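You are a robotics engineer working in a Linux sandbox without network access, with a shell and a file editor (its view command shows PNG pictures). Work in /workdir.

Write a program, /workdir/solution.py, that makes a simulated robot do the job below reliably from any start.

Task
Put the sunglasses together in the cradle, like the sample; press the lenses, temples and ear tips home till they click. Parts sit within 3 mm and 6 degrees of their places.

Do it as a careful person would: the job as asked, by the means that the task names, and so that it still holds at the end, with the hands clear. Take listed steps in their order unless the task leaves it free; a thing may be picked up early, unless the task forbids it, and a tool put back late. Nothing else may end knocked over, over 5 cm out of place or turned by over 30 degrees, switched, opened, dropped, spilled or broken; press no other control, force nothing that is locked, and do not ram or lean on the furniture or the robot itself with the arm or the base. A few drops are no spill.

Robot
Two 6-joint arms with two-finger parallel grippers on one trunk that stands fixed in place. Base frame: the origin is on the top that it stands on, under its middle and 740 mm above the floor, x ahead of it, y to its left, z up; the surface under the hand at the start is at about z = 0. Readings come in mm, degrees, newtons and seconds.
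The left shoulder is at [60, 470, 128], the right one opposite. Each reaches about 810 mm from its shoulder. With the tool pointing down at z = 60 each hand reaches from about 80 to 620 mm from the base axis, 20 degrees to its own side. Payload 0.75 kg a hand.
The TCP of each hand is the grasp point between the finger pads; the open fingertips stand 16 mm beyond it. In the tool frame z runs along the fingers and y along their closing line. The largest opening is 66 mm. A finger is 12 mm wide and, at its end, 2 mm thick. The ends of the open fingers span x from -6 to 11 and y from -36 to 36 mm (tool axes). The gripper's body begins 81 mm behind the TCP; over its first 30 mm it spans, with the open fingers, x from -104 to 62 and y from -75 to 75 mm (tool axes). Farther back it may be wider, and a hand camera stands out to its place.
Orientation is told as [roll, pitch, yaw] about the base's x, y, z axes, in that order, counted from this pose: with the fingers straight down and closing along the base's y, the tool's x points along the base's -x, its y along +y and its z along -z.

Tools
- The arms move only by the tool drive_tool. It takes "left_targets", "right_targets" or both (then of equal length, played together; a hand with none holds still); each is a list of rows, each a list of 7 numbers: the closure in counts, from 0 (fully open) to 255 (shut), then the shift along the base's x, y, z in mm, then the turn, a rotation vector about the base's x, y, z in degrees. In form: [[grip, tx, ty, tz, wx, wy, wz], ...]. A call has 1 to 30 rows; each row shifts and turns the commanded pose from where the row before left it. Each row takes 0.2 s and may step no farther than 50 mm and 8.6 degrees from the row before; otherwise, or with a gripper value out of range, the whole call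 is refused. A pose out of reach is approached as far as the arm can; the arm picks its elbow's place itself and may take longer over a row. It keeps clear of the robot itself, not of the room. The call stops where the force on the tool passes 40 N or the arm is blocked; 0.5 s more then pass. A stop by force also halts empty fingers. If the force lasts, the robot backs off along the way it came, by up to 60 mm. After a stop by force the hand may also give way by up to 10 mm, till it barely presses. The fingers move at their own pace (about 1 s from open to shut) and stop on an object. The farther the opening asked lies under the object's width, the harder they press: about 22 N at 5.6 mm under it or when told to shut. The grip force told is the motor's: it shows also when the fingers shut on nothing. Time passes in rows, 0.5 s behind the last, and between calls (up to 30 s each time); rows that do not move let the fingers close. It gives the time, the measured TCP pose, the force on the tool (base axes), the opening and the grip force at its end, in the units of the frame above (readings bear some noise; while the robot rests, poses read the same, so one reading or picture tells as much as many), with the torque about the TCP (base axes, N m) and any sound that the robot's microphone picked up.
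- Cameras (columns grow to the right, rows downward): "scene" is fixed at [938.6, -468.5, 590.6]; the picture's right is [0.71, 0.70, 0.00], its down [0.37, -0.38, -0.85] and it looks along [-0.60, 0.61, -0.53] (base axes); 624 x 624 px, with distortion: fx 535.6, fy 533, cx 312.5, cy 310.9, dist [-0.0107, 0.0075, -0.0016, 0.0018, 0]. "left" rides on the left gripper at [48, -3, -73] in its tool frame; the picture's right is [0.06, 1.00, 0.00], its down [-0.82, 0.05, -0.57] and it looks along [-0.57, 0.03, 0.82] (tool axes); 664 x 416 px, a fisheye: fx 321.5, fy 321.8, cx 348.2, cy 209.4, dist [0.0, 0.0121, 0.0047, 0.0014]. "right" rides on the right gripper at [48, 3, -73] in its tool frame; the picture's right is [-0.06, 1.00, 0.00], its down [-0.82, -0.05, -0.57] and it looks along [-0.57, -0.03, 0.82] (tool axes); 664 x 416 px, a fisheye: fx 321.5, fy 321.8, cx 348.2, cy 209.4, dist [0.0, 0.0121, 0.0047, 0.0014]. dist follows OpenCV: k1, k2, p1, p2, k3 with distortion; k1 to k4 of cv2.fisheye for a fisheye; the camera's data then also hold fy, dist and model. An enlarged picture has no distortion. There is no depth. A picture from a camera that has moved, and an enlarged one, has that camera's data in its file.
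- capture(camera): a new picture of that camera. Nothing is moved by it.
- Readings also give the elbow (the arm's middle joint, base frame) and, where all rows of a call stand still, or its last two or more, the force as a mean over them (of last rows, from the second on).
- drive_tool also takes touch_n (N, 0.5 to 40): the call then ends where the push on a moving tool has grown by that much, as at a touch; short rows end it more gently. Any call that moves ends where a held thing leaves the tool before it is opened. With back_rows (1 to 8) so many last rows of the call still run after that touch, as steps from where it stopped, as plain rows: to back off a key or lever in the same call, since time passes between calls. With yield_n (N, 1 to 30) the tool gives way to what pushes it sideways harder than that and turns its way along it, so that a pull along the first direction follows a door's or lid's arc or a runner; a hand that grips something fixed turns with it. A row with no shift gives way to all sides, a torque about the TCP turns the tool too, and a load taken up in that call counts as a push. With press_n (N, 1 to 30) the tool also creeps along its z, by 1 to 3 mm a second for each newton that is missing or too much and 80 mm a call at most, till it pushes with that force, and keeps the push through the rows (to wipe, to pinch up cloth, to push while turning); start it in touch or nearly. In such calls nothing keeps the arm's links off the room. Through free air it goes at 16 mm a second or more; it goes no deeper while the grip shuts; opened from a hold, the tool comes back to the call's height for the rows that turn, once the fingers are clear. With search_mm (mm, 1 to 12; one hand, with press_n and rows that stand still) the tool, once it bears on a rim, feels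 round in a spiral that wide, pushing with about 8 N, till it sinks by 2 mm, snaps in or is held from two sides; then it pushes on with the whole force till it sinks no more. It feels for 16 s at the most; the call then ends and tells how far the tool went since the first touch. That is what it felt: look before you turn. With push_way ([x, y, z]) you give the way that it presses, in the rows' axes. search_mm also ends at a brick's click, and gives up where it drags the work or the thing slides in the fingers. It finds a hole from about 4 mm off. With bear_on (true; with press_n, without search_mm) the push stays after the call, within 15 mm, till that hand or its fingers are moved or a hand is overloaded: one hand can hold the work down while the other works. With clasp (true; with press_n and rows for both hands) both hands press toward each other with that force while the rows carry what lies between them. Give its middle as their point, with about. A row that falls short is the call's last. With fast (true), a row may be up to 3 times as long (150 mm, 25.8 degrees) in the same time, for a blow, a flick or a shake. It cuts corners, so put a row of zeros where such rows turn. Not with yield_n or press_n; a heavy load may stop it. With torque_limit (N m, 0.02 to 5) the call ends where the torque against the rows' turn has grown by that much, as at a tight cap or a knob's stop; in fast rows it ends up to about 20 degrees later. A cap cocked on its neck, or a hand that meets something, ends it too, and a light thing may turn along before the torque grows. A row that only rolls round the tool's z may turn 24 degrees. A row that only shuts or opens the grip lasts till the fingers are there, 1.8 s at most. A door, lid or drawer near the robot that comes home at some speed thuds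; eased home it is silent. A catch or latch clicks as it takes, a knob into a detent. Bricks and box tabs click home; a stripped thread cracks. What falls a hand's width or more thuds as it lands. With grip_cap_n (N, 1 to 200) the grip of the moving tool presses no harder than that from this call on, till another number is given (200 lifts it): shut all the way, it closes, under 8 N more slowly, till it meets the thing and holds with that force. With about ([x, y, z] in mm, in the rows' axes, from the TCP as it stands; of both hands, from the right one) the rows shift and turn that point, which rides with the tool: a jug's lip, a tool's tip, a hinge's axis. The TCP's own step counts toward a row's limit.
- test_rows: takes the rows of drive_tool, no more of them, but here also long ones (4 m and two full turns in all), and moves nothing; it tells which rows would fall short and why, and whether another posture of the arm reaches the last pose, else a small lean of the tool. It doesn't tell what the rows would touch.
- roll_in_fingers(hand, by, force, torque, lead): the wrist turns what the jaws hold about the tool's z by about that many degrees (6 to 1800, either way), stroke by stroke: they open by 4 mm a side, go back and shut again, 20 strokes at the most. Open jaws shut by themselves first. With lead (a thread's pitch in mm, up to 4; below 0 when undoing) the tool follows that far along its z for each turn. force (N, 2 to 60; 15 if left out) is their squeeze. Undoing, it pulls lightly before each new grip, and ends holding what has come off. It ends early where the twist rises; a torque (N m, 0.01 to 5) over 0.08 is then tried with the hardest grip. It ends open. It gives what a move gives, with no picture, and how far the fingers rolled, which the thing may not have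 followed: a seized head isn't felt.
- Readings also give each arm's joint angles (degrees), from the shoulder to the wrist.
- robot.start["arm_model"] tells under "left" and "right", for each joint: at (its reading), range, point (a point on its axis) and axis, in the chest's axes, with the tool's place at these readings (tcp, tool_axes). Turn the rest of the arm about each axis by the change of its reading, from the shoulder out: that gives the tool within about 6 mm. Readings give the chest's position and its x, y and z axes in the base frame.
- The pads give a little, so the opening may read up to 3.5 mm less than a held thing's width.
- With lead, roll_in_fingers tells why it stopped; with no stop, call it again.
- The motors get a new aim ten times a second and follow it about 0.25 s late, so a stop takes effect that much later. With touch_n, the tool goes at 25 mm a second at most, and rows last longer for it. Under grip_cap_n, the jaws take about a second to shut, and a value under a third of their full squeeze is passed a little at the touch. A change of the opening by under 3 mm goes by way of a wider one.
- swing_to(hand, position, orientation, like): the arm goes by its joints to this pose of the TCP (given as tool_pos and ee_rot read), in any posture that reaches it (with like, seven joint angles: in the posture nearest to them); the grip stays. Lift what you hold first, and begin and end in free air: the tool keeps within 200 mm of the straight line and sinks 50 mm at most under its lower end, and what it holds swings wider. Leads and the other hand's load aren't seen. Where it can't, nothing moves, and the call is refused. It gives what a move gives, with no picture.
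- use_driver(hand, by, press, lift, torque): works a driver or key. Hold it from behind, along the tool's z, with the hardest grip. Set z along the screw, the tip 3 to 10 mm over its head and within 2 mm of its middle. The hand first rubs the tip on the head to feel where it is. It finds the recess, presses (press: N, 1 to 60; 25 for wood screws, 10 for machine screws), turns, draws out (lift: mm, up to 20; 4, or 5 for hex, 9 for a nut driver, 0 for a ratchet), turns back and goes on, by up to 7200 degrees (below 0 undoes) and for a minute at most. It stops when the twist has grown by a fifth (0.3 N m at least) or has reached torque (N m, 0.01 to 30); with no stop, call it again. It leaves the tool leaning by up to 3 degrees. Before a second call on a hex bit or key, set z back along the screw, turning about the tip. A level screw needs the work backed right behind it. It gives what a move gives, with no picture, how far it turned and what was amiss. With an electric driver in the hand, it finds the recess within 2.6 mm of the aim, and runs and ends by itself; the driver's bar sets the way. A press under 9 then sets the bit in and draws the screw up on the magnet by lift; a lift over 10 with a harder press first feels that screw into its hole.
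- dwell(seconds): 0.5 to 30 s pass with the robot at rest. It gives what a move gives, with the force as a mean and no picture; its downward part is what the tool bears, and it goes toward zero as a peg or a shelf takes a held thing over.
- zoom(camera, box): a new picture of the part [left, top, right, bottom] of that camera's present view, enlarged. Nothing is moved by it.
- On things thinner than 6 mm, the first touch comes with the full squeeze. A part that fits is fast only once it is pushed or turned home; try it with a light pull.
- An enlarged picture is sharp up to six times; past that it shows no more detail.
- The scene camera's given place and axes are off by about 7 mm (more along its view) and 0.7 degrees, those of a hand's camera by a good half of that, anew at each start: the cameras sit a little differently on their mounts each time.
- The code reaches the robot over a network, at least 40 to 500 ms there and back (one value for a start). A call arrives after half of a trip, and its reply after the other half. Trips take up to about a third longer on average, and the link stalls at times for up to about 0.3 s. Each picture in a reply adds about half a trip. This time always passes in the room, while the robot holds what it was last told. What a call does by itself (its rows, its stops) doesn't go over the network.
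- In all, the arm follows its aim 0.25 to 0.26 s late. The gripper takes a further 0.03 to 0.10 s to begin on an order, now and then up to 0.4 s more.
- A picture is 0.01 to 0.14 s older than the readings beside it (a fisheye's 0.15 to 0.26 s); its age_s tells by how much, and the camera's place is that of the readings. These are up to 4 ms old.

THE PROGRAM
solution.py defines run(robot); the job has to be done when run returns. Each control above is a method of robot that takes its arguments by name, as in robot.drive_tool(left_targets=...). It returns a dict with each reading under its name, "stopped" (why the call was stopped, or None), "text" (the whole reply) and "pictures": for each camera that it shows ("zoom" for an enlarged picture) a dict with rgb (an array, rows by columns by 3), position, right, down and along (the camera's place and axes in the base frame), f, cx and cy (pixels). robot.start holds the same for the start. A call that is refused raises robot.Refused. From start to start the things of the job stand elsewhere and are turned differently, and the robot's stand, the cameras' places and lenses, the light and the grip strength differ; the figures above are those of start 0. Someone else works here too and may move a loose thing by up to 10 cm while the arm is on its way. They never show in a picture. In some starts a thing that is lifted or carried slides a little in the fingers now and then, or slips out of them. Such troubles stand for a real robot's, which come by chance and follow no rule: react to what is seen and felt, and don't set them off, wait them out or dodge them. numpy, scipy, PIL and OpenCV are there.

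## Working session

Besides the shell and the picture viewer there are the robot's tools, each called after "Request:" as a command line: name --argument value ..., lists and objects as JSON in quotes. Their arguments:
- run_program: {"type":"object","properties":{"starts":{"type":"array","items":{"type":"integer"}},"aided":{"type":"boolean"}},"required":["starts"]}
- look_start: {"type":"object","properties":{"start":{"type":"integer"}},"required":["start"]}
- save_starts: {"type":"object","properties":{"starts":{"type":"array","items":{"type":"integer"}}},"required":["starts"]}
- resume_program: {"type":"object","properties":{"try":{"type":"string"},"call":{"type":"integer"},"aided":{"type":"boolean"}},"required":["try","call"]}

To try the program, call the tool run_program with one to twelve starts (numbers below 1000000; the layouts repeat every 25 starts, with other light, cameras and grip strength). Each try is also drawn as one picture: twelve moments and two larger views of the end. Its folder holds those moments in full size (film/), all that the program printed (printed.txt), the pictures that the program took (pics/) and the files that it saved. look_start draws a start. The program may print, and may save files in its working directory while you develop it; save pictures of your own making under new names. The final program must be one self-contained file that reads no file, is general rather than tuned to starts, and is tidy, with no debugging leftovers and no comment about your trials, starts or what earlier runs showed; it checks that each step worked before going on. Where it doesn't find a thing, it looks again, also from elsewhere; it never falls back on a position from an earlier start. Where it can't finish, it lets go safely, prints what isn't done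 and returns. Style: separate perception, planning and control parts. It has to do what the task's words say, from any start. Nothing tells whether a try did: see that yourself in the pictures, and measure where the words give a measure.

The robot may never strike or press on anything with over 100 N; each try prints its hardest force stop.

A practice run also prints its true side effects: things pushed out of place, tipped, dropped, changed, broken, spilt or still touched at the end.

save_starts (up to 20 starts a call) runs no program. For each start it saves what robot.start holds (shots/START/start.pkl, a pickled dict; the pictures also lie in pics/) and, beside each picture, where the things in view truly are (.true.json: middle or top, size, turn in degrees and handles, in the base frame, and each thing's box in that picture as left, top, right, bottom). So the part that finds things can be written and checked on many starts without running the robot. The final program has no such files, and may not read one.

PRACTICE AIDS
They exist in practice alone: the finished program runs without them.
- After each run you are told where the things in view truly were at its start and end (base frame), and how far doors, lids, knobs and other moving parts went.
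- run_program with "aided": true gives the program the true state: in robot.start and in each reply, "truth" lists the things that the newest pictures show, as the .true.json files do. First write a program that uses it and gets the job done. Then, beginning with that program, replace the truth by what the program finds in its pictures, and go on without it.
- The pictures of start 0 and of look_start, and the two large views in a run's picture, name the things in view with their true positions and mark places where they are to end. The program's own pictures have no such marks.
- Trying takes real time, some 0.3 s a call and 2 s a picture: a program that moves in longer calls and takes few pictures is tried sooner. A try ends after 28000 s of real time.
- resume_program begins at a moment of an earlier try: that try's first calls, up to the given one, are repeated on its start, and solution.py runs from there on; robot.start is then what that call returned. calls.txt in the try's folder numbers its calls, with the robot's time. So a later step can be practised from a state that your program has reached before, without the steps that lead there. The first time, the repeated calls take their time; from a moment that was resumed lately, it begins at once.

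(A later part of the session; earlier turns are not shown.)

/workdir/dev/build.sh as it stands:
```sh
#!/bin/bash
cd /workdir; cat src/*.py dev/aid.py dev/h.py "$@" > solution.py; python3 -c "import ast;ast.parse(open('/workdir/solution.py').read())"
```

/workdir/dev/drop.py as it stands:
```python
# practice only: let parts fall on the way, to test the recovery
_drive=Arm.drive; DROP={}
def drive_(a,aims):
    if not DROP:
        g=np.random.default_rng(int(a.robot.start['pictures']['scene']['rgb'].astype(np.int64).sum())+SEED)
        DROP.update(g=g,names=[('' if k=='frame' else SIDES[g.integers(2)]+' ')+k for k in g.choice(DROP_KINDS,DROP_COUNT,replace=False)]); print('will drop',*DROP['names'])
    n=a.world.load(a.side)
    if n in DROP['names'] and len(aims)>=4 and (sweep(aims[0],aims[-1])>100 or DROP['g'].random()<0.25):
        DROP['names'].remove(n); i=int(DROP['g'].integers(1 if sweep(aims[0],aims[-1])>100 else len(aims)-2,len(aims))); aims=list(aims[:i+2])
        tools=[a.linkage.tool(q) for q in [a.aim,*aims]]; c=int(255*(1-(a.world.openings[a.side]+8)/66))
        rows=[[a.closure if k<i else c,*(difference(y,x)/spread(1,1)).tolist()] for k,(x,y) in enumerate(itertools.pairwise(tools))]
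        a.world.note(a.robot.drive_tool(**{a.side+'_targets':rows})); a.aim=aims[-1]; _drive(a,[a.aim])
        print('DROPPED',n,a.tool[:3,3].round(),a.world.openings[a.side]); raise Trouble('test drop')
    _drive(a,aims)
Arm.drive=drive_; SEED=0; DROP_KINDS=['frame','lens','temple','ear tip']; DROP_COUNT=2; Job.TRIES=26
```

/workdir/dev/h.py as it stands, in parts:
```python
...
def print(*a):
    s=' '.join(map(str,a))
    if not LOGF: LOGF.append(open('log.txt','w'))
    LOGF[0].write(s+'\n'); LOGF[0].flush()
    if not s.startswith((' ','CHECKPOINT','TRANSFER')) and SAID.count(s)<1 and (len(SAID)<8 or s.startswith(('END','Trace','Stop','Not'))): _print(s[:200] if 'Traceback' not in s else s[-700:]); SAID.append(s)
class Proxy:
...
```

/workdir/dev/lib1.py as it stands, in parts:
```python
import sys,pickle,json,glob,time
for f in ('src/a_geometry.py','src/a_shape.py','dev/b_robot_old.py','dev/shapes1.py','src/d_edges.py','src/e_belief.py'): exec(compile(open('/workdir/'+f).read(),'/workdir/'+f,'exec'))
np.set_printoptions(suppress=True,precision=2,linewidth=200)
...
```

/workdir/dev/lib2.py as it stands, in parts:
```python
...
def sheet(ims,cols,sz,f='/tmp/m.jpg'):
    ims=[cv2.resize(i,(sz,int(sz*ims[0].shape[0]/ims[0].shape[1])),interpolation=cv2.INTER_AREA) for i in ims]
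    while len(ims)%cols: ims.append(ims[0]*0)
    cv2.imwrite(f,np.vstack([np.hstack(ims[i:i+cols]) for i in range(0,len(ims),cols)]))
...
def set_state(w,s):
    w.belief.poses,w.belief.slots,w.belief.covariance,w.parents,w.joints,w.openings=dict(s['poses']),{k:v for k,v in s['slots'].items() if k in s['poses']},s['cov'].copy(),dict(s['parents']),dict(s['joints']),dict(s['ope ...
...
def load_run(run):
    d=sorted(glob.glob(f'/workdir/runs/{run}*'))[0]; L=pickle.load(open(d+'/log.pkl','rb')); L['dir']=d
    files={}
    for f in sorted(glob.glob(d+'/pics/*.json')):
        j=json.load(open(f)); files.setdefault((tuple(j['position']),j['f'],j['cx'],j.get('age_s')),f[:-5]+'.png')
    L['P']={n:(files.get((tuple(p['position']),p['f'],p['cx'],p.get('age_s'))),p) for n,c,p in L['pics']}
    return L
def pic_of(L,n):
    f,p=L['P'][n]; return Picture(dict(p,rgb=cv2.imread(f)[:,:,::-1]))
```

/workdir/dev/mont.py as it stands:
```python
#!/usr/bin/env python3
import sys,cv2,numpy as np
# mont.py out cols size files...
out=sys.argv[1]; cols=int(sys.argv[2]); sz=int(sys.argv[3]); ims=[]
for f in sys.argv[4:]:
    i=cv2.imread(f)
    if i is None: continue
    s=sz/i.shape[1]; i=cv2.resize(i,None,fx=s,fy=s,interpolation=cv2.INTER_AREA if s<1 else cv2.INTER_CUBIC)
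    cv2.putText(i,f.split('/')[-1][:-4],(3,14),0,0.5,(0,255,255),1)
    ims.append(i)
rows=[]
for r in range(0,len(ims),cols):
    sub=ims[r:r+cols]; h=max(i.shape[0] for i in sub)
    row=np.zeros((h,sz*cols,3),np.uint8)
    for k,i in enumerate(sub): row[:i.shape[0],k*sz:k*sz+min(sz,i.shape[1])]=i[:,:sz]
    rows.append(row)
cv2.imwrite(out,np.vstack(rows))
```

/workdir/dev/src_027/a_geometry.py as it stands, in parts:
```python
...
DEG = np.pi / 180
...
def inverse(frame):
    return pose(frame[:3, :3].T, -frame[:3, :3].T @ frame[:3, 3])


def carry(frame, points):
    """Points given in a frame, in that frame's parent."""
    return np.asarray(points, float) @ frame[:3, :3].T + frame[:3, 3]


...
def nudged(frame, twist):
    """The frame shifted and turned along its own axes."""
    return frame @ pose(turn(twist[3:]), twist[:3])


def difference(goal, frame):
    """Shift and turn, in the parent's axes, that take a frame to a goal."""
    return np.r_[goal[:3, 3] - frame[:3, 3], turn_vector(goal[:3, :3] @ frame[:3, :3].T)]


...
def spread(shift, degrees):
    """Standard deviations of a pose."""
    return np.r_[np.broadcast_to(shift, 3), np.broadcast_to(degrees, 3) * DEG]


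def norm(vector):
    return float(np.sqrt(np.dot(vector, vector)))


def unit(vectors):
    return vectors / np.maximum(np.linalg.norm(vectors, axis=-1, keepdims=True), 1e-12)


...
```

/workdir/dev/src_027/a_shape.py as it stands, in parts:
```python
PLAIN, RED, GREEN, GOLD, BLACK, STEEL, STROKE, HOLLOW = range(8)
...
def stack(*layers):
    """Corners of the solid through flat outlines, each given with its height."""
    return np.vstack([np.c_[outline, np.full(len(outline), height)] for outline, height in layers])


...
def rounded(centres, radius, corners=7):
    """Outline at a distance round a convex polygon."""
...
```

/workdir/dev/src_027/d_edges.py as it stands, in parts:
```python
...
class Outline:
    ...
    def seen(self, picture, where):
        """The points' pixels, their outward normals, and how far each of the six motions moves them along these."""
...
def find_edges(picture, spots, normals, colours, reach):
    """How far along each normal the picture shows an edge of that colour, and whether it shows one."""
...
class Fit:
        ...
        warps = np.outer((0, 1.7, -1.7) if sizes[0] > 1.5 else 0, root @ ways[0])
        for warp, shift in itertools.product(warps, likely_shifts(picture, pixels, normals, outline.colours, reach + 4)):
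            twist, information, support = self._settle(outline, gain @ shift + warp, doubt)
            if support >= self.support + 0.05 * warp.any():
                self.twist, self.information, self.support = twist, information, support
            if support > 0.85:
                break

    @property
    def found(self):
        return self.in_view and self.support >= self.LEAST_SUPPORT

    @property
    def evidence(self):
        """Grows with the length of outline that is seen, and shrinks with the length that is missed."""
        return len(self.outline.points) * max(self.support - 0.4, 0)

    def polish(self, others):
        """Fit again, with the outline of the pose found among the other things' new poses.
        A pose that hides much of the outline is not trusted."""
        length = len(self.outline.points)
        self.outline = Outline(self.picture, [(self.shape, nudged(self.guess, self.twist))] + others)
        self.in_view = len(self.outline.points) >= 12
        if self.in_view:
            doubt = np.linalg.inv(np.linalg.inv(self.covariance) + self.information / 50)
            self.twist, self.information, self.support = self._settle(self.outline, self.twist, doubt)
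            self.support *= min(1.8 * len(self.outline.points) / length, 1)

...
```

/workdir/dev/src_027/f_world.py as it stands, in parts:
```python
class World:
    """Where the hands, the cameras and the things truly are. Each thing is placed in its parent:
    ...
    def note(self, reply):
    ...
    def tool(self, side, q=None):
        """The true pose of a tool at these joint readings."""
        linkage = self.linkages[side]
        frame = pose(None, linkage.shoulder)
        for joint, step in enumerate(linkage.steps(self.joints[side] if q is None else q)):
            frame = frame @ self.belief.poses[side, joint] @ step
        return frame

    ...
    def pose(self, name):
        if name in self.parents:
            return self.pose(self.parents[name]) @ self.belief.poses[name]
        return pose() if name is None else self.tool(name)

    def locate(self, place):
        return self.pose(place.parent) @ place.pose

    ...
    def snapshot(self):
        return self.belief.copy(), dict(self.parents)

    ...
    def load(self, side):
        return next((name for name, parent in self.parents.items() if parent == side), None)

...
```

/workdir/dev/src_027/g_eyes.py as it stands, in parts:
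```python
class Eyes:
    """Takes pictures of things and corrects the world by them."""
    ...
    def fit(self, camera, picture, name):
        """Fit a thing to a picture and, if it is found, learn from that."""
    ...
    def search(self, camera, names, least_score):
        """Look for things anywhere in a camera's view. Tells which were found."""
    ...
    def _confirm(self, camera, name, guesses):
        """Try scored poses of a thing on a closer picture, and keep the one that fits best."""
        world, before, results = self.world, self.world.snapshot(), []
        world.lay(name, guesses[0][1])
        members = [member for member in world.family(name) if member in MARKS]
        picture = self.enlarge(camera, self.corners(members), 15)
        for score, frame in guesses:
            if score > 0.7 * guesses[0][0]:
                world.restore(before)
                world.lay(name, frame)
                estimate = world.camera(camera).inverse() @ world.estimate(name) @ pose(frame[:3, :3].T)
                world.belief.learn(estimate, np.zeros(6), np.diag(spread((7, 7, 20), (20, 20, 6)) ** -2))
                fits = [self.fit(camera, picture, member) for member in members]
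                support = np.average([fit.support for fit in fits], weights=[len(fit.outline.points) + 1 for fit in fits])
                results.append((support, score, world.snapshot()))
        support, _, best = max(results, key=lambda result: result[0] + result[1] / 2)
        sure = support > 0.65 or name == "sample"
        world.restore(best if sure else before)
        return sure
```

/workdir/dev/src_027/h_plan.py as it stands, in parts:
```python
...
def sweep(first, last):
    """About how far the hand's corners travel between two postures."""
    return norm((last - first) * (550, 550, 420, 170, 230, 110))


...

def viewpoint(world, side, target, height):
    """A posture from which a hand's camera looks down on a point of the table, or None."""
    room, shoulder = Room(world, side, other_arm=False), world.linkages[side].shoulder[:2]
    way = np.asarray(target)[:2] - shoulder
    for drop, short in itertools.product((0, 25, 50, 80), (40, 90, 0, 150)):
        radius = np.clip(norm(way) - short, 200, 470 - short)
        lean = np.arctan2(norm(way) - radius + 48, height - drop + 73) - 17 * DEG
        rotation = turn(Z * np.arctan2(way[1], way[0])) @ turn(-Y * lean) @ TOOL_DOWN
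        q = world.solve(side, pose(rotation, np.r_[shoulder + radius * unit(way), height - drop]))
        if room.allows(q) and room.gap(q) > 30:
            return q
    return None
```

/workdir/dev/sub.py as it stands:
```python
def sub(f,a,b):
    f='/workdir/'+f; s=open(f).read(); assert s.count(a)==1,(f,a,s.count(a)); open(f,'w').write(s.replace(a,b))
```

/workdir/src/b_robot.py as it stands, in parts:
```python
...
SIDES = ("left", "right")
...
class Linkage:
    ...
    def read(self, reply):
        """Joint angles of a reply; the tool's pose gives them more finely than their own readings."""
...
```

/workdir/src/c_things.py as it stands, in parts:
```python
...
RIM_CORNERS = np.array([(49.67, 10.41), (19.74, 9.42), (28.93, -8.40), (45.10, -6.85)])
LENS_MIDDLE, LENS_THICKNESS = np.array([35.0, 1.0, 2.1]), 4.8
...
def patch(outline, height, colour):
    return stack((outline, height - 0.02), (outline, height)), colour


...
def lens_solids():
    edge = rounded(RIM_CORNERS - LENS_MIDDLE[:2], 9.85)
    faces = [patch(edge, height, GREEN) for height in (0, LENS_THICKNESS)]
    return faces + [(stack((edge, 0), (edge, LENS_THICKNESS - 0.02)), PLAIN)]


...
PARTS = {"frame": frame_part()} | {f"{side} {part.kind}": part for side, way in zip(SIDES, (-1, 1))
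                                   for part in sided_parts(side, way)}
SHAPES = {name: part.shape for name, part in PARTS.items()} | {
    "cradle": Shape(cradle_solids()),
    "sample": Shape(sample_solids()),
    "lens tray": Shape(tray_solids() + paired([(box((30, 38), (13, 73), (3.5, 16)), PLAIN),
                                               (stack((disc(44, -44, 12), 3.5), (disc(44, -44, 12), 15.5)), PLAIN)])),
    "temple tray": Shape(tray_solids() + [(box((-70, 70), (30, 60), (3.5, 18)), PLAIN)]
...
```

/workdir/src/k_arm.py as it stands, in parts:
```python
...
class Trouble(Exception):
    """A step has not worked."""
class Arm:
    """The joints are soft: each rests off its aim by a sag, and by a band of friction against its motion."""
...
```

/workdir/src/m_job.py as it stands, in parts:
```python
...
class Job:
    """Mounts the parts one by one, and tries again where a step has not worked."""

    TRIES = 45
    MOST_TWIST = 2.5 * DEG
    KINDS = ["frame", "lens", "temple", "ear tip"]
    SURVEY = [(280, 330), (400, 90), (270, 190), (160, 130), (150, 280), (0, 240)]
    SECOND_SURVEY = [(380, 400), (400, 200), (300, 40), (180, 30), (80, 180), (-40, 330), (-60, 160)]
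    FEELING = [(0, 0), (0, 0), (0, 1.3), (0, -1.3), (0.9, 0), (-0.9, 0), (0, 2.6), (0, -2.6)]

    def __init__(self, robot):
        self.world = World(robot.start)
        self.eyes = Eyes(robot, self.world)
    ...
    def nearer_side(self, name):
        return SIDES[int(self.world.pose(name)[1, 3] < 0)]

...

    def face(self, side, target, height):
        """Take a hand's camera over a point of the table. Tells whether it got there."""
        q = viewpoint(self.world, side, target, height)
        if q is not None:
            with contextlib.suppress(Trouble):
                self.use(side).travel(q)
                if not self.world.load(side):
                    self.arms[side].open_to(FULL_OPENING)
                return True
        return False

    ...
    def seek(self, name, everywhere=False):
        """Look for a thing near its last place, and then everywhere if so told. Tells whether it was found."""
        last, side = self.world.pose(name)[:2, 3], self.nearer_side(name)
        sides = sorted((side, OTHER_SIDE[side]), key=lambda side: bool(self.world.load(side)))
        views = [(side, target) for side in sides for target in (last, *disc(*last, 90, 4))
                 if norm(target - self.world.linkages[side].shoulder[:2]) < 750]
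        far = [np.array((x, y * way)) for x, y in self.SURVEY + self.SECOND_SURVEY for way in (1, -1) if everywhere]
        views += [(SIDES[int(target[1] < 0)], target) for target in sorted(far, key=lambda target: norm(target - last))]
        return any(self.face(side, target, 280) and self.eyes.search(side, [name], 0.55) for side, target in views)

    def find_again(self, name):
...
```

```bash
cd /workdir && python3 - <<'EOF'
exec(open('/workdir/dev/lib2.py').read())
ims=[]
for run,ns in (('027_start124',(237,354,222,250)),('028_start116',(147,143))):
    L=load_run(run)
    for n in ns:
        im=pic_of(L,n).rgb[:,:,::-1]; im=(255*(im/255)**0.55).astype(np.uint8); ims.append(im)
sheet(ims,3,520)
EOF
```

```text
(no output)
```

View /tmp/m.jpg

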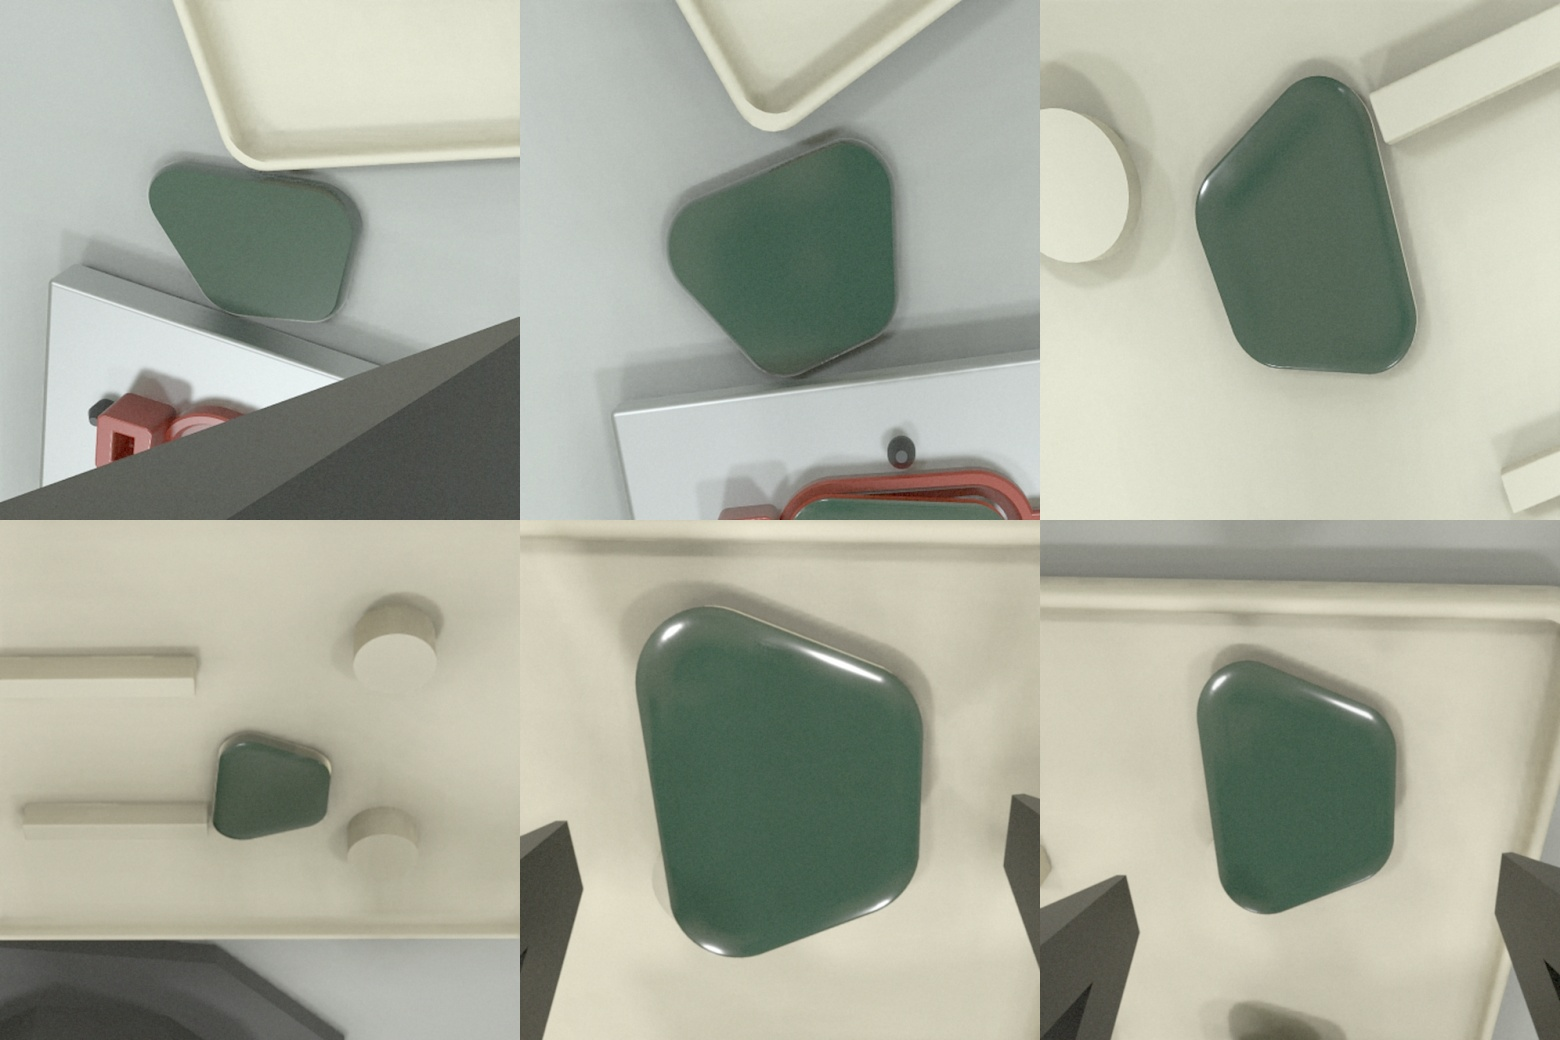

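```bash
cd /workdir && python3 - <<'EOF'
exec(open('dev/sub.py').read())
sub('src/c_things.py','''    edge = rounded(RIM_CORNERS - LENS_MIDDLE[:2], 9.85)
    faces = [patch(edge, height, GREEN) for height in (0, LENS_THICKNESS)]
    return faces + [(stack((edge, 0), (edge, LENS_THICKNESS - 0.02)), PLAIN)]
''','''    lower, upper = (rounded(RIM_CORNERS - LENS_MIDDLE[:2], radius) for radius in (9.25, 9.85))
    return [patch(lower, 0, GREEN), patch(upper, LENS_THICKNESS, GREEN), (stack((lower, 0), (upper, 1), (upper, LENS_THICKNESS - 0.02)), PLAIN)]
''')
EOF
for r in 9.45 9.2 8.95; do sed -i -E "s/for radius in \([0-9.]+, 9.85\)/for radius in ($r, 9.85)/" src/c_things.py; echo $r; python3 dev/t14.py 027_start124:{156,186,227,232,237,354,359}:"left lens" | sed -E 's/f(ree|lat)U\([^)]*\)//g'; done
```

```text
9.45
t124:156:left lens  freeF(0.87, 1.0, -4, 2, 5)  flatF(0.9, 1.0, -4, 0, 5) 5s
t124:186:left lens  freeF(0.66, 0.99, 1, 1, 6)  flatF(0.7, 0.99, 1, 1, 5) 4s
t124:227:left lens  freeF(0.69, 0.91, -6, 1, 6)  flatF(0.68, 0.9, -5, 1, 5) 4s
t124:232:left lens  freeF(0.73, 0.99, -5, 3, 4)  flatF(0.8, 1.0, -5, 1, 5) 5s
t124:237:left lens  freeF(0.64, 0.92, -5, 5, 7)  flatF(0.61, 0.93, -6, 1, 5) 3s
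t124:354:left lens  freeF(0.87, 0.99, -5, 6, 5)  flatF(0.69, 0.98, -5, 1, 5) 6s
t124:359:left lens  freeF(0.8, 0.96, -5, 3, 5)  flatF(0.82, 0.97, -5, 1, 5) 3s
9.2
t124:156:left lens  freeF(0.87, 1.0, -4, 4, 6)  flatF(0.81, 0.99, -4, 2, 5) 6s
t124:186:left lens  freeF(0.7, 0.99, 1, 1, 8)  flatF(0.78, 0.99, 1, 1, 5) 4s
t124:227:left lens  freeF(0.71, 0.91, -6, 1, 9)  flatF(0.62, 0.82, -5, 1, 5) 4s
t124:232:left lens  freeF(0.73, 1.0, -5, 5, 6)  flatF(0.76, 1.0, -6, 2, 5) 5s
t124:237:left lens  freeF(0.59, 0.94, -5, 6, 8)  flatF(0.72, 0.95, -6, 1, 5) 3s
t124:354:left lens  freeF(0.9, 0.97, -5, 7, 8)  flatF(0.91, 0.97, -6, 1, 5) 5s
t124:359:left lens  freeF(0.83, 0.97, -4, 6, 7)  flatF(0.7, 0.99, -6, 1, 5) 3s
8.95
t124:156:left lens  freeF(0.9, 1.0, -4, 3, 9)  flatF(0.88, 1.0, -4, 1, 5) 5s
t124:186:left lens  freeF(0.83, 1.0, 1, 3, 11)  flatF(0.87, 1.0, 1, 1, 5) 3s
t124:227:left lens  freeF(0.71, 0.92, -6, 1, 11)  flatF(0.66, 0.82, -5, 1, 5) 4s
t124:232:left lens  freeF(0.72, 1.0, -5, 5, 9)  flatF(0.73, 1.0, -5, 1, 5) 5s
t124:237:left lens  freeF(0.56, 0.94, -5, 7, 9)  flatF(0.64, 0.95, -6, 1, 5) 3s
t124:354:left lens  freeF(0.93, 0.99, -6, 4, 10)  flatF(0.85, 0.99, -6, 0, 5) 5s
t124:359:left lens  freeF(0.77, 0.98, -4, 4, 10)  flatF(0.68, 0.95, -6, 0, 5) 3s
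```

```bash
cd /workdir && sed -i -E "s/for radius in \([0-9.]+, 9.85\)/for radius in (9.3, 9.85)/" src/c_things.py && cat > dev/t15.py <<'EOF'
# how well the gold plate shows, by facing
exec(open('/workdir/dev/lib2.py').read())
rows=[]
for d in sorted(sum([glob.glob(f'/workdir/runs/{a}*') for a in sys.argv[1:]],[])):
  L=load_run(os.path.basename(d)); w=World(L['start'])
  class R: start=L['start']
  e=Eyes(R,w)
  for S in L['studies']:
    if 'prior' not in S: continue
    for name in ('left temple','right temple'):
        if name not in S['state']['parents'] or (S['camera']!='scene' and S['names']!=[name]): continue
        set_state(w,S['state']); pic=pic_of(L,S['n']); f=e.fit(S['camera'],pic,name); o=f.outline; g=o.colours==GOLD
        if f.support>.8 and g.sum()>10:
            M=nudged(f.guess,f.twist); U,n,sl=o.seen(pic,M); off,ok=find_edges(pic,U,n,o.colours,np.full(len(U),3.)); ag=ok&(abs(off)<.8+.15*np.linalg.norm(sl[:,:3],axis=1))
            rows.append((abs(unit(inverse(M)[:3,3]-20*Z)[0]),ag[g].mean(),g.mean()))
rows=np.array(rows)
for a,b in ((0,.42),(.42,.6),(.6,.75),(.75,.85),(.85,1)):
    r=rows[(rows[:,0]>a)&(rows[:,0]<=b)]
    if len(r): print(a,len(r),np.percentile(r[:,1],(0,10,25,50)),r[:,2].mean().round(2))
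EOF
python3 dev/t15.py 027 028; grep -v settle runs/021_start7/log.txt | grep -B8 "left the tool" | cut -c1-140 | head -12
```

```text
0 111 [0.   0.06 0.19 0.36] 0.15
0.42 15 [0.56 0.72 0.8  0.85] 0.19
0.6 7 [0.62 0.85 1.   1.  ] 0.25
0.75 1 [1. 1. 1. 1.] 0.23
0.85 1 [0. 0. 0. 0.] 0.23
  [240] l sees right temple 0.00! n95 [0. 0. 0.] [0. 0. 0.] tr 0.00
  [240] l sees right temple 0.13! n239 [ 4.56  0.76 10.31] [ 0.3 -5.7  0.3] tr 10.61
  [240] l sees right temple 0.00! n94 [0. 0. 0.] [0. 0. 0.] tr 0.00
  [244] l sees right temple 0.57 n136 [-3.09 -2.42  2.59] [-2.   3.9  0.5] tr 2.07
  [246] l sees frame 0.90 n68 [0.46 0.06 0.55] [ 0.  -0.1  0. ] tr 0.41
  [249] l sees frame 0.00! n4 [0. 0. 0.] [0. 0. 0.] 
  [250] EXTRA ['heard: snap'] None
   lower (0, 0) [ 0.88 -0.71  5.68]
  [264] EXTRA ['stopped in row 1 (left hand): the held thing left the tool; the commanded pose is now the measured one'] stopped in row 1 (l
right temple: the left arm stopped: stopped in row 1 (left hand): the held thing left the tool; the commanded pose is now the measured one
```

```bash
cd /workdir && cat dev/p6.py; python3 dev/p6.py 027_start120 423 "left temple" 14; python3 dev/mont.py /tmp/m.jpg 2 500 runs/027_start120/ov_0420.jpg $(ls runs/027_start120/film/* | tail -1)
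```

```text
exec(open('/workdir/dev/lib2.py').read())
L=pickle.load(open(f'/workdir/runs/{sys.argv[1]}/log.pkl','rb')); w=World(L['start']); set_state(w,[s for s in L['studies'] if s['n']==int(sys.argv[2])][0]['state']); n=sys.argv[3]
print(w.parents[n],fmt(difference(w.pose(n),w.locate(PARTS[n].seat))))
P=Planner(w,n); a,b=P.strains(P.origin),P.strains(P.part.seat); t=a+P.hold_costs
for i in np.argsort(t)[:int(sys.argv[4])]:
    s,g=P.holds[i]; T=w.pose(n)@g.tool
    if np.isfinite(t[i]):
        q=w.solve(s,shifted(T,1.5*Z))
        print(s,'w',round(g.width,1),'lean',round(np.arcsin(-g.tool[2,0])/DEG),'cost %.2f o %.2f g %.2f'%(g.cost,a[i],b[i]),'tight %.2f %.2f'%(P.tightness(P.origin,s,g),P.tightness(P.part.seat,s,g)),None if q is None else ((q/DEG).round(),np.round(P.rooms[s].gaps(q,g.width+5),1)))
None [-149.22  251.69    4.97] [ 86.71  60.79 -25.13]
left w 12.8 lean 60 cost 1.50 o 0.02 g 1.19 tight inf inf (array([-83.,  33.,  93.,  -7.,  98.,  -8.]), array([  4. , -18.6]))
left w 12.8 lean 65 cost 1.67 o 0.01 g 1.31 tight inf inf (array([-84.,  29.,  96.,  -6.,  93.,  -9.]), array([  4.7, -18.7]))
left w 12.8 lean -50 cost 1.69 o 0.07 g 0.94 tight inf inf (array([-83.,  38.,  88.,  -8., 108., 172.]), array([  3. , -19.8]))
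left w 12.8 lean 70 cost 1.86 o 0.01 g 1.41 tight inf inf (array([-84.,  26., 100.,  -6.,  88.,  -9.]), array([  5.2, -16.7]))
right w 12.8 lean 65 cost 1.67 o 0.23 g 1.22 tight inf inf (array([ 83.,  38.,  80.,  32.,  28., 134.]), array([  4.7, -18.7]))
right w 12.8 lean 60 cost 1.50 o 0.43 g 1.14 tight inf inf (array([ 82.,  37.,  84.,  48.,  22., 118.]), array([  4. , -18.6]))
left w 12.8 lean -55 cost 1.89 o 0.06 g 1.06 tight inf inf (array([-83.,  35.,  91.,  -8., 103., 172.]), array([  3.4, -19.6]))
left w 12.8 lean -45 cost 1.89 o 0.07 g 0.81 tight inf inf (array([-82.,  42.,  85.,  -9., 112., 172.]), array([  3. , -31.5]))
right w 12.8 lean 70 cost 1.86 o 0.15 g 1.29 tight inf inf (array([ 84.,  39.,  74.,  22.,  35., 144.]), array([  5.2, -16.7]))
left w 11.9 lean 60 cost 2.00 o 0.02 g 1.19 tight inf inf (array([-83.,  35.,  89.,  -7.,  99.,  -8.]), array([  3.8, -19.6]))
left w 12.8 lean 75 cost 2.06 o 0.01 g 1.50 tight inf inf (array([-85.,  22., 103.,  -5.,  83.,  -9.]), array([  5.3, -12.5]))
left w 12.8 lean -60 cost 2.10 o 0.06 g inf tight inf inf (array([-83.,  31.,  94.,  -7.,  98., 172.]), array([ 3.5, -9. ]))
right w 12.8 lean 75 cost 2.06 o 0.11 g 1.35 tight inf inf (array([ 84.,  41.,  68.,  16.,  43., 150.]), array([  5.3, -12.5]))
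left w 11.9 lean 65 cost 2.17 o 0.02 g 1.31 tight inf inf (array([-83.,  32.,  93.,  -6.,  94.,  -8.]), array([  0.1, -19.3]))
```

View /tmp/m.jpg

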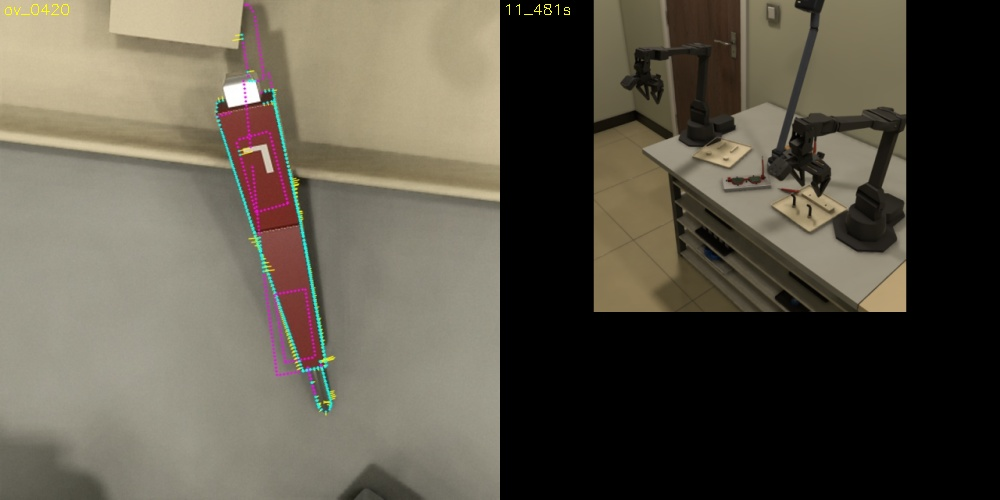

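```bash
cd /workdir && python3 - <<'EOF'
exec(open('dev/sub.py').read())
sub('src/d_edges.py','''    def polish(self, others):''','''    @property
    def hints(self):
        """The share of the outline by which its faint pieces are rather seen than missed."""
        if not self.found:
            return 0.0
        pixels, normals, _ = self.outline.seen(self.picture, nudged(self.guess, self.twist))
        seen = find_edges(self.picture, pixels, normals, self.outline.colours, np.full(len(pixels), 2.0))[1]
        return np.mean(self.outline.faint * (2 * seen - 1))

    def polish(self, others):''')
sub('src/g_eyes.py','results.append((support, score, world.snapshot()))','results.append((support, score + fits[0].hints, world.snapshot()))')
sub('src/h_plan.py','''def viewpoint(world, side, target, height):
    """A posture from which a hand's camera looks down on a point of the table, or None."""''','''def viewpoint(world, side, target, height, plumb):
    """A posture from which a hand's camera looks down on a point of the table, from right above it if plumb, or None."""''')
sub('src/h_plan.py','itertools.product((0, 25, 50, 80), (40, 90, 0, 150))','itertools.product((0, 25, 50, 80, -50), (-45, 0, 40, 90, 150) if plumb else (40, 90, 0, 150))')
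sub('src/m_job.py','def face(self, side, target, height):','def face(self, side, target, height, plumb=False):')
sub('src/m_job.py','viewpoint(self.world, side, target, height)','viewpoint(self.world, side, target, height, plumb)')
sub('src/m_job.py','''        return any(self.face(side, target, 280) and self.eyes.search(side, [name], 0.55) for side, target in views)
''','''        for side, target in views:
            if self.face(side, target, 280) and self.eyes.search(side, [name], 0.55):
                side = self.nearer_side(name)
                if name in PARTS and self.face(side, self.world.middle(name)[:2], 170, plumb=True):
                    self.eyes.search(side, [name], 0.55)
                return True
        return False
''')
sub('src/f_world.py','''    def locate(self, place):''','''    def middle(self, name):
        return carry(self.pose(name), SHAPES[name].centres.mean(0))

    def locate(self, place):''')
sub('src/m_job.py','MOST_TWIST = 2.5 * DEG','MOST_TWIST = 3 * DEG')
open('dev/drop.py','w').write('''# practice only: let parts fall on the way, to test the recovery
_drive=Arm.drive; DROP={}
def drive_(a,aims):
    if not DROP:
        g=np.random.default_rng(int(a.robot.start['pictures']['scene']['rgb'].astype(np.int64).sum())+SEED)
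        DROP.update(g=g,names=[('' if k=='frame' else SIDES[g.integers(2)]+' ')+k for k in DROP_KINDS]); print('  will drop',*DROP['names'])
    n=a.world.load(a.side)
    if n in DROP['names'] and len(aims)>=4 and (sweep(aims[0],aims[-1])>100 or DROP['g'].random()<0.25):
        DROP['names'].remove(n); i=int(DROP['g'].integers(1 if sweep(aims[0],aims[-1])>100 else len(aims)-2,len(aims))); aims=list(aims[:i+2]); aims+=aims[-1:]*2
        tools=[a.linkage.tool(q) for q in [a.aim,*aims]]; c=int(255*(1-(a.world.openings[a.side]+10)/66))
        rows=[[a.closure if k<i else c,*(difference(y,x)/spread(1,1)).tolist()] for k,(x,y) in enumerate(itertools.pairwise(tools))]
        a.world.note(a.robot.drive_tool(**{a.side+'_targets':rows})); a.aim=aims[-1]; _drive(a,[a.aim])
        print('DROPPED',n,a.tool[:3,3].round(),a.world.openings[a.side]); raise Trouble('test drop')
    _drive(a,aims)
Arm.drive=drive_; SEED=0; DROP_KINDS=['temple','ear tip']; Job.TRIES=24
''')
sub('dev/h.py',"if not s.startswith((' ','CHECKPOINT','TRANSFER'))","if not s.startswith((' ','CHECKPOINT','TRANSFER')) and 'test drop' not in s")
EOF
python3 dev/t10.py 027_start120:{404,412,420}:"left temple"; dev/build.sh dev/drop.py
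```

```text
027_start120:404:left temple True 30 [(0.93, -96, 102), (0.92, 57, 92), (0.83, 110, 99), (0.73, 107, 92), (0.72, -112, 101), (0.48, -78, 90), (0.44, 102, 90)] [ 63. 183.  18.] 1.9s
   plan None 1.1s
027_start120:412:left temple True 24 [(0.98, -79, 104), (0.97, -80, 104), (0.96, 148, 99), (0.91, -73, 103), (0.89, 129, 102), (0.52, -65, 89), (0.5, 149, 86)] [ 63. 182.  20.] 1.6s
   plan None 0.9s
027_start120:420:left temple True 28 [(0.92, -82, 82), (0.88, 130, 102), (0.85, -83, 104), (0.84, -81, 104), (0.78, 122, 102), (0.65, -159, 90), (0.49, 126, 90)] [ 63. 182.  21.] 1.6s
   plan None 0.9s
```

Request:
run_program --starts '[128,129,134,137]'

```text
start 128: the program ran to its end; ended at 1841 s after 1382 calls; force stops 0; side effects: none; picture: runs/031_start128/film.png
truly, at the start (base frame, mm): frame cradle middle [212.0, 35.0, 11.0], turned -88.0 degrees; sunglasses frame middle [397.0, -5.0, 7.0], turned 111.0 degrees; left tinted lens middle [319.0, -178.0, 19.0], turned 104.0 degrees; right tinted lens middle [340.0, -264.0, 19.0], turned 104.0 degrees; left temple middle [239.0, 302.0, 62.0], turned 73.0 degrees; right temple middle [262.0, 377.0, 62.0], turned 73.0 degrees; ear tip middle [327.0, 274.0, 41.0], turned 73.0 degrees; ear tip middle [350.0, 351.0, 41.0], turned 73.0 degrees; job tray middle [294.0, 326.0, 14.0], turned 73.0 degrees; job tray middle [286.0, -232.0, 8.0], turned 104.0 degrees; mounted sample middle [56.0, 162.0, 90.0], turned 102.0 degrees
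truly, at the end (base frame, mm): frame cradle middle [212.0, 35.0, 11.0], turned -88.0 degrees; sunglasses frame middle [212.0, 35.0, 21.0], turned -87.0 degrees; left tinted lens middle [210.0, 69.0, 19.0], turned -87.0 degrees; right tinted lens middle [213.0, 0.0, 19.0], turned -87.0 degrees; left temple middle [219.0, 103.0, 71.0], turned -88.0 degrees; right temple middle [225.0, -32.0, 71.0], turned -86.0 degrees; ear tip middle [211.0, 101.0, 134.0], turned -89.0 degrees; ear tip middle [224.0, -25.0, 23.0], turned -75.0 degrees; job tray middle [297.0, 325.0, 14.0], turned 73.0 degrees; job tray middle [286.0, -232.0, 8.0], turned 104.0 degrees
DROPPED left temple [235. 301.  79.] 4.2
left temple: it has slid in the fingers
DROPPED right ear tip [225. -29. 183.] 0.0
Not mounted: right ear tip
END mounted 6 clicks 5 pops 0 calls 1382 real 2379 cpu 322

start 129: the program ran to its end; ended at 450 s after 384 calls; force stops 0; side effects: none; picture: runs/031_start129/film.png
truly, at the start (base frame, mm): frame cradle middle [301.0, 16.0, 11.0], turned 24.0 degrees; sunglasses frame middle [160.0, -281.0, 14.0], turned -26.0 degrees; left tinted lens middle [343.0, -234.0, 19.0], turned 93.0 degrees; right tinted lens middle [348.0, -322.0, 19.0], turned 93.0 degrees; left temple middle [385.0, 246.0, 62.0], turned 86.0 degrees; right temple middle [390.0, 325.0, 62.0], turned 86.0 degrees; ear tip middle [477.0, 240.0, 41.0], turned 86.0 degrees; ear tip middle [482.0, 319.0, 41.0], turned 86.0 degrees; job tray middle [301.0, -281.0, 8.0], turned 93.0 degrees; mounted sample middle [111.0, -45.0, 90.0], turned 85.0 degrees; job tray middle [432.0, 283.0, 14.0], turned 86.0 degrees
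truly, at the end (base frame, mm): frame cradle middle [301.0, 16.0, 11.0], turned 24.0 degrees; sunglasses frame middle [301.0, 16.0, 21.0], turned 22.0 degrees; left tinted lens middle [269.0, 3.0, 19.0], turned 22.0 degrees; right tinted lens middle [334.0, 29.0, 19.0], turned 21.0 degrees; left temple middle [235.0, 0.0, 71.0], turned 22.0 degrees; right temple middle [360.0, 51.0, 71.0], turned 22.0 degrees; ear tip middle [239.0, -6.0, 134.0], turned 22.0 degrees; ear tip middle [361.0, 43.0, 134.0], turned 23.0 degrees; job tray middle [301.0, -281.0, 8.0], turned 93.0 degrees; job tray middle [432.0, 282.0, 14.0], turned 86.0 degrees
DROPPED right temple [362.  54. 116.] 0.0
DROPPED left ear tip [475. 247.  85.] 0.0
END mounted 7 clicks 6 pops 0 calls 384 real 539 cpu 27

start 134: the program ran to its end; ended at 857 s after 732 calls; force stops 1, the hardest at 43 N; side effects: none; picture: runs/031_start134/film.png
truly, at the start (base frame, mm): frame cradle middle [238.0, 32.0, 11.0], turned 97.0 degrees; sunglasses frame middle [6.0, 205.0, 13.0], turned 90.0 degrees; left tinted lens middle [86.0, 263.0, 19.0], turned -91.0 degrees; right tinted lens middle [88.0, 351.0, 19.0], turned -91.0 degrees; left temple middle [132.0, -248.0, 62.0], turned -103.0 degrees; right temple middle [114.0, -325.0, 62.0], turned -103.0 degrees; ear tip middle [43.0, -226.0, 41.0], turned -103.0 degrees; ear tip middle [24.0, -304.0, 41.0], turned -103.0 degrees; mounted sample middle [401.0, -38.0, 90.0], turned -72.0 degrees; job tray middle [132.0, 306.0, 8.0], turned -91.0 degrees; job tray middle [79.0, -276.0, 14.0], turned -103.0 degrees
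truly, at the end (base frame, mm): frame cradle middle [238.0, 32.0, 11.0], turned 97.0 degrees; sunglasses frame middle [239.0, 33.0, 21.0], turned 97.0 degrees; left tinted lens middle [243.0, -2.0, 19.0], turned 97.0 degrees; right tinted lens middle [234.0, 67.0, 19.0], turned 98.0 degrees; left temple middle [237.0, -36.0, 71.0], turned 98.0 degrees; right temple middle [278.0, -200.0, 4.0], turned -98.0 degrees; ear tip middle [54.0, -213.0, 41.0], turned -104.0 degrees; ear tip middle [35.0, -291.0, 41.0], turned -104.0 degrees; job tray middle [132.0, 306.0, 8.0], turned -91.0 degrees; job tray middle [90.0, -263.0, 14.0], turned -104.0 degrees; face cloth middle [258.0, -758.0, 19.0], its own corners [[304.0, -859.0, 3.0], [311.0, -722.0, 6.0], [221.0, -630.0, 3.0], [181.0, -810.0, 4.0]], 32% lying open; lens towel middle [439.0, -754.0, 14.0], its own corners [[399.0, -726.0, 4.0], [375.0, -671.0, 22.0], [562.0, -745.0, 1.0], [469.0, -865.0, 4.0]], 37% lying open
DROPPED right temple [ 154. -297.   92.] 0.0
right temple: the right hand does not get to its place
right temple: the right arm stopped: stopped in row 1 (right hand): the force on the tool passed its limit at 43 N (the readings are from after the stop); the commanded pose is now the measured one
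right temple: the right temple is not seen where it was
right temple: the fingers missed it
right temple: it has slid in the fingers
Not mounted: left ear tip, right temple, right ear tip
END mounted 4 clicks 3 pops 0 calls 732 real 1055 cpu 118

start 137: the program ran to its end; ended at 602 s after 447 calls; force stops 0; side effects: none; picture: runs/031_start137/film.png
truly, at the start (base frame, mm): frame cradle middle [339.0, 7.0, 11.0], turned -168.0 degrees; sunglasses frame middle [135.0, -324.0, 12.0], turned -35.0 degrees; left tinted lens middle [325.0, -269.0, 19.0], turned 113.0 degrees; right tinted lens middle [360.0, -351.0, 19.0], turned 113.0 degrees; left temple middle [245.0, 214.0, 62.0], turned 77.0 degrees; right temple middle [262.0, 290.0, 62.0], turned 77.0 degrees; ear tip middle [334.0, 192.0, 41.0], turned 77.0 degrees; ear tip middle [352.0, 270.0, 41.0], turned 77.0 degrees; job tray middle [297.0, 242.0, 14.0], turned 77.0 degrees; job tray middle [301.0, -328.0, 8.0], turned 113.0 degrees; mounted sample middle [-4.0, -173.0, 90.0], turned 91.0 degrees
truly, at the end (base frame, mm): frame cradle middle [339.0, 7.0, 11.0], turned -168.0 degrees; sunglasses frame middle [340.0, 8.0, 21.0], turned -167.0 degrees; left tinted lens middle [373.0, 16.0, 19.0], turned -167.0 degrees; right tinted lens middle [306.0, 0.0, 19.0], turned -168.0 degrees; left temple middle [408.0, 13.0, 71.0], turned -167.0 degrees; right temple middle [276.0, -17.0, 71.0], turned -168.0 degrees; ear tip middle [404.0, 19.0, 134.0], turned -167.0 degrees; ear tip middle [276.0, -10.0, 134.0], turned -167.0 degrees; job tray middle [301.0, -328.0, 8.0], turned 113.0 degrees; job tray middle [299.0, 239.0, 14.0], turned 77.0 degrees; face cloth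 middle [142.0, 708.0, 19.0], its own corners [[96.0, 809.0, 3.0], [89.0, 672.0, 6.0], [179.0, 580.0, 3.0], [219.0, 760.0, 4.0]], 32% lying open
DROPPED left temple [411.  16.  97.] 0.0
DROPPED left ear tip [333. 190.  82.] 0.0
END mounted 7 clicks 6 pops 0 calls 447 real 708 cpu 40
```

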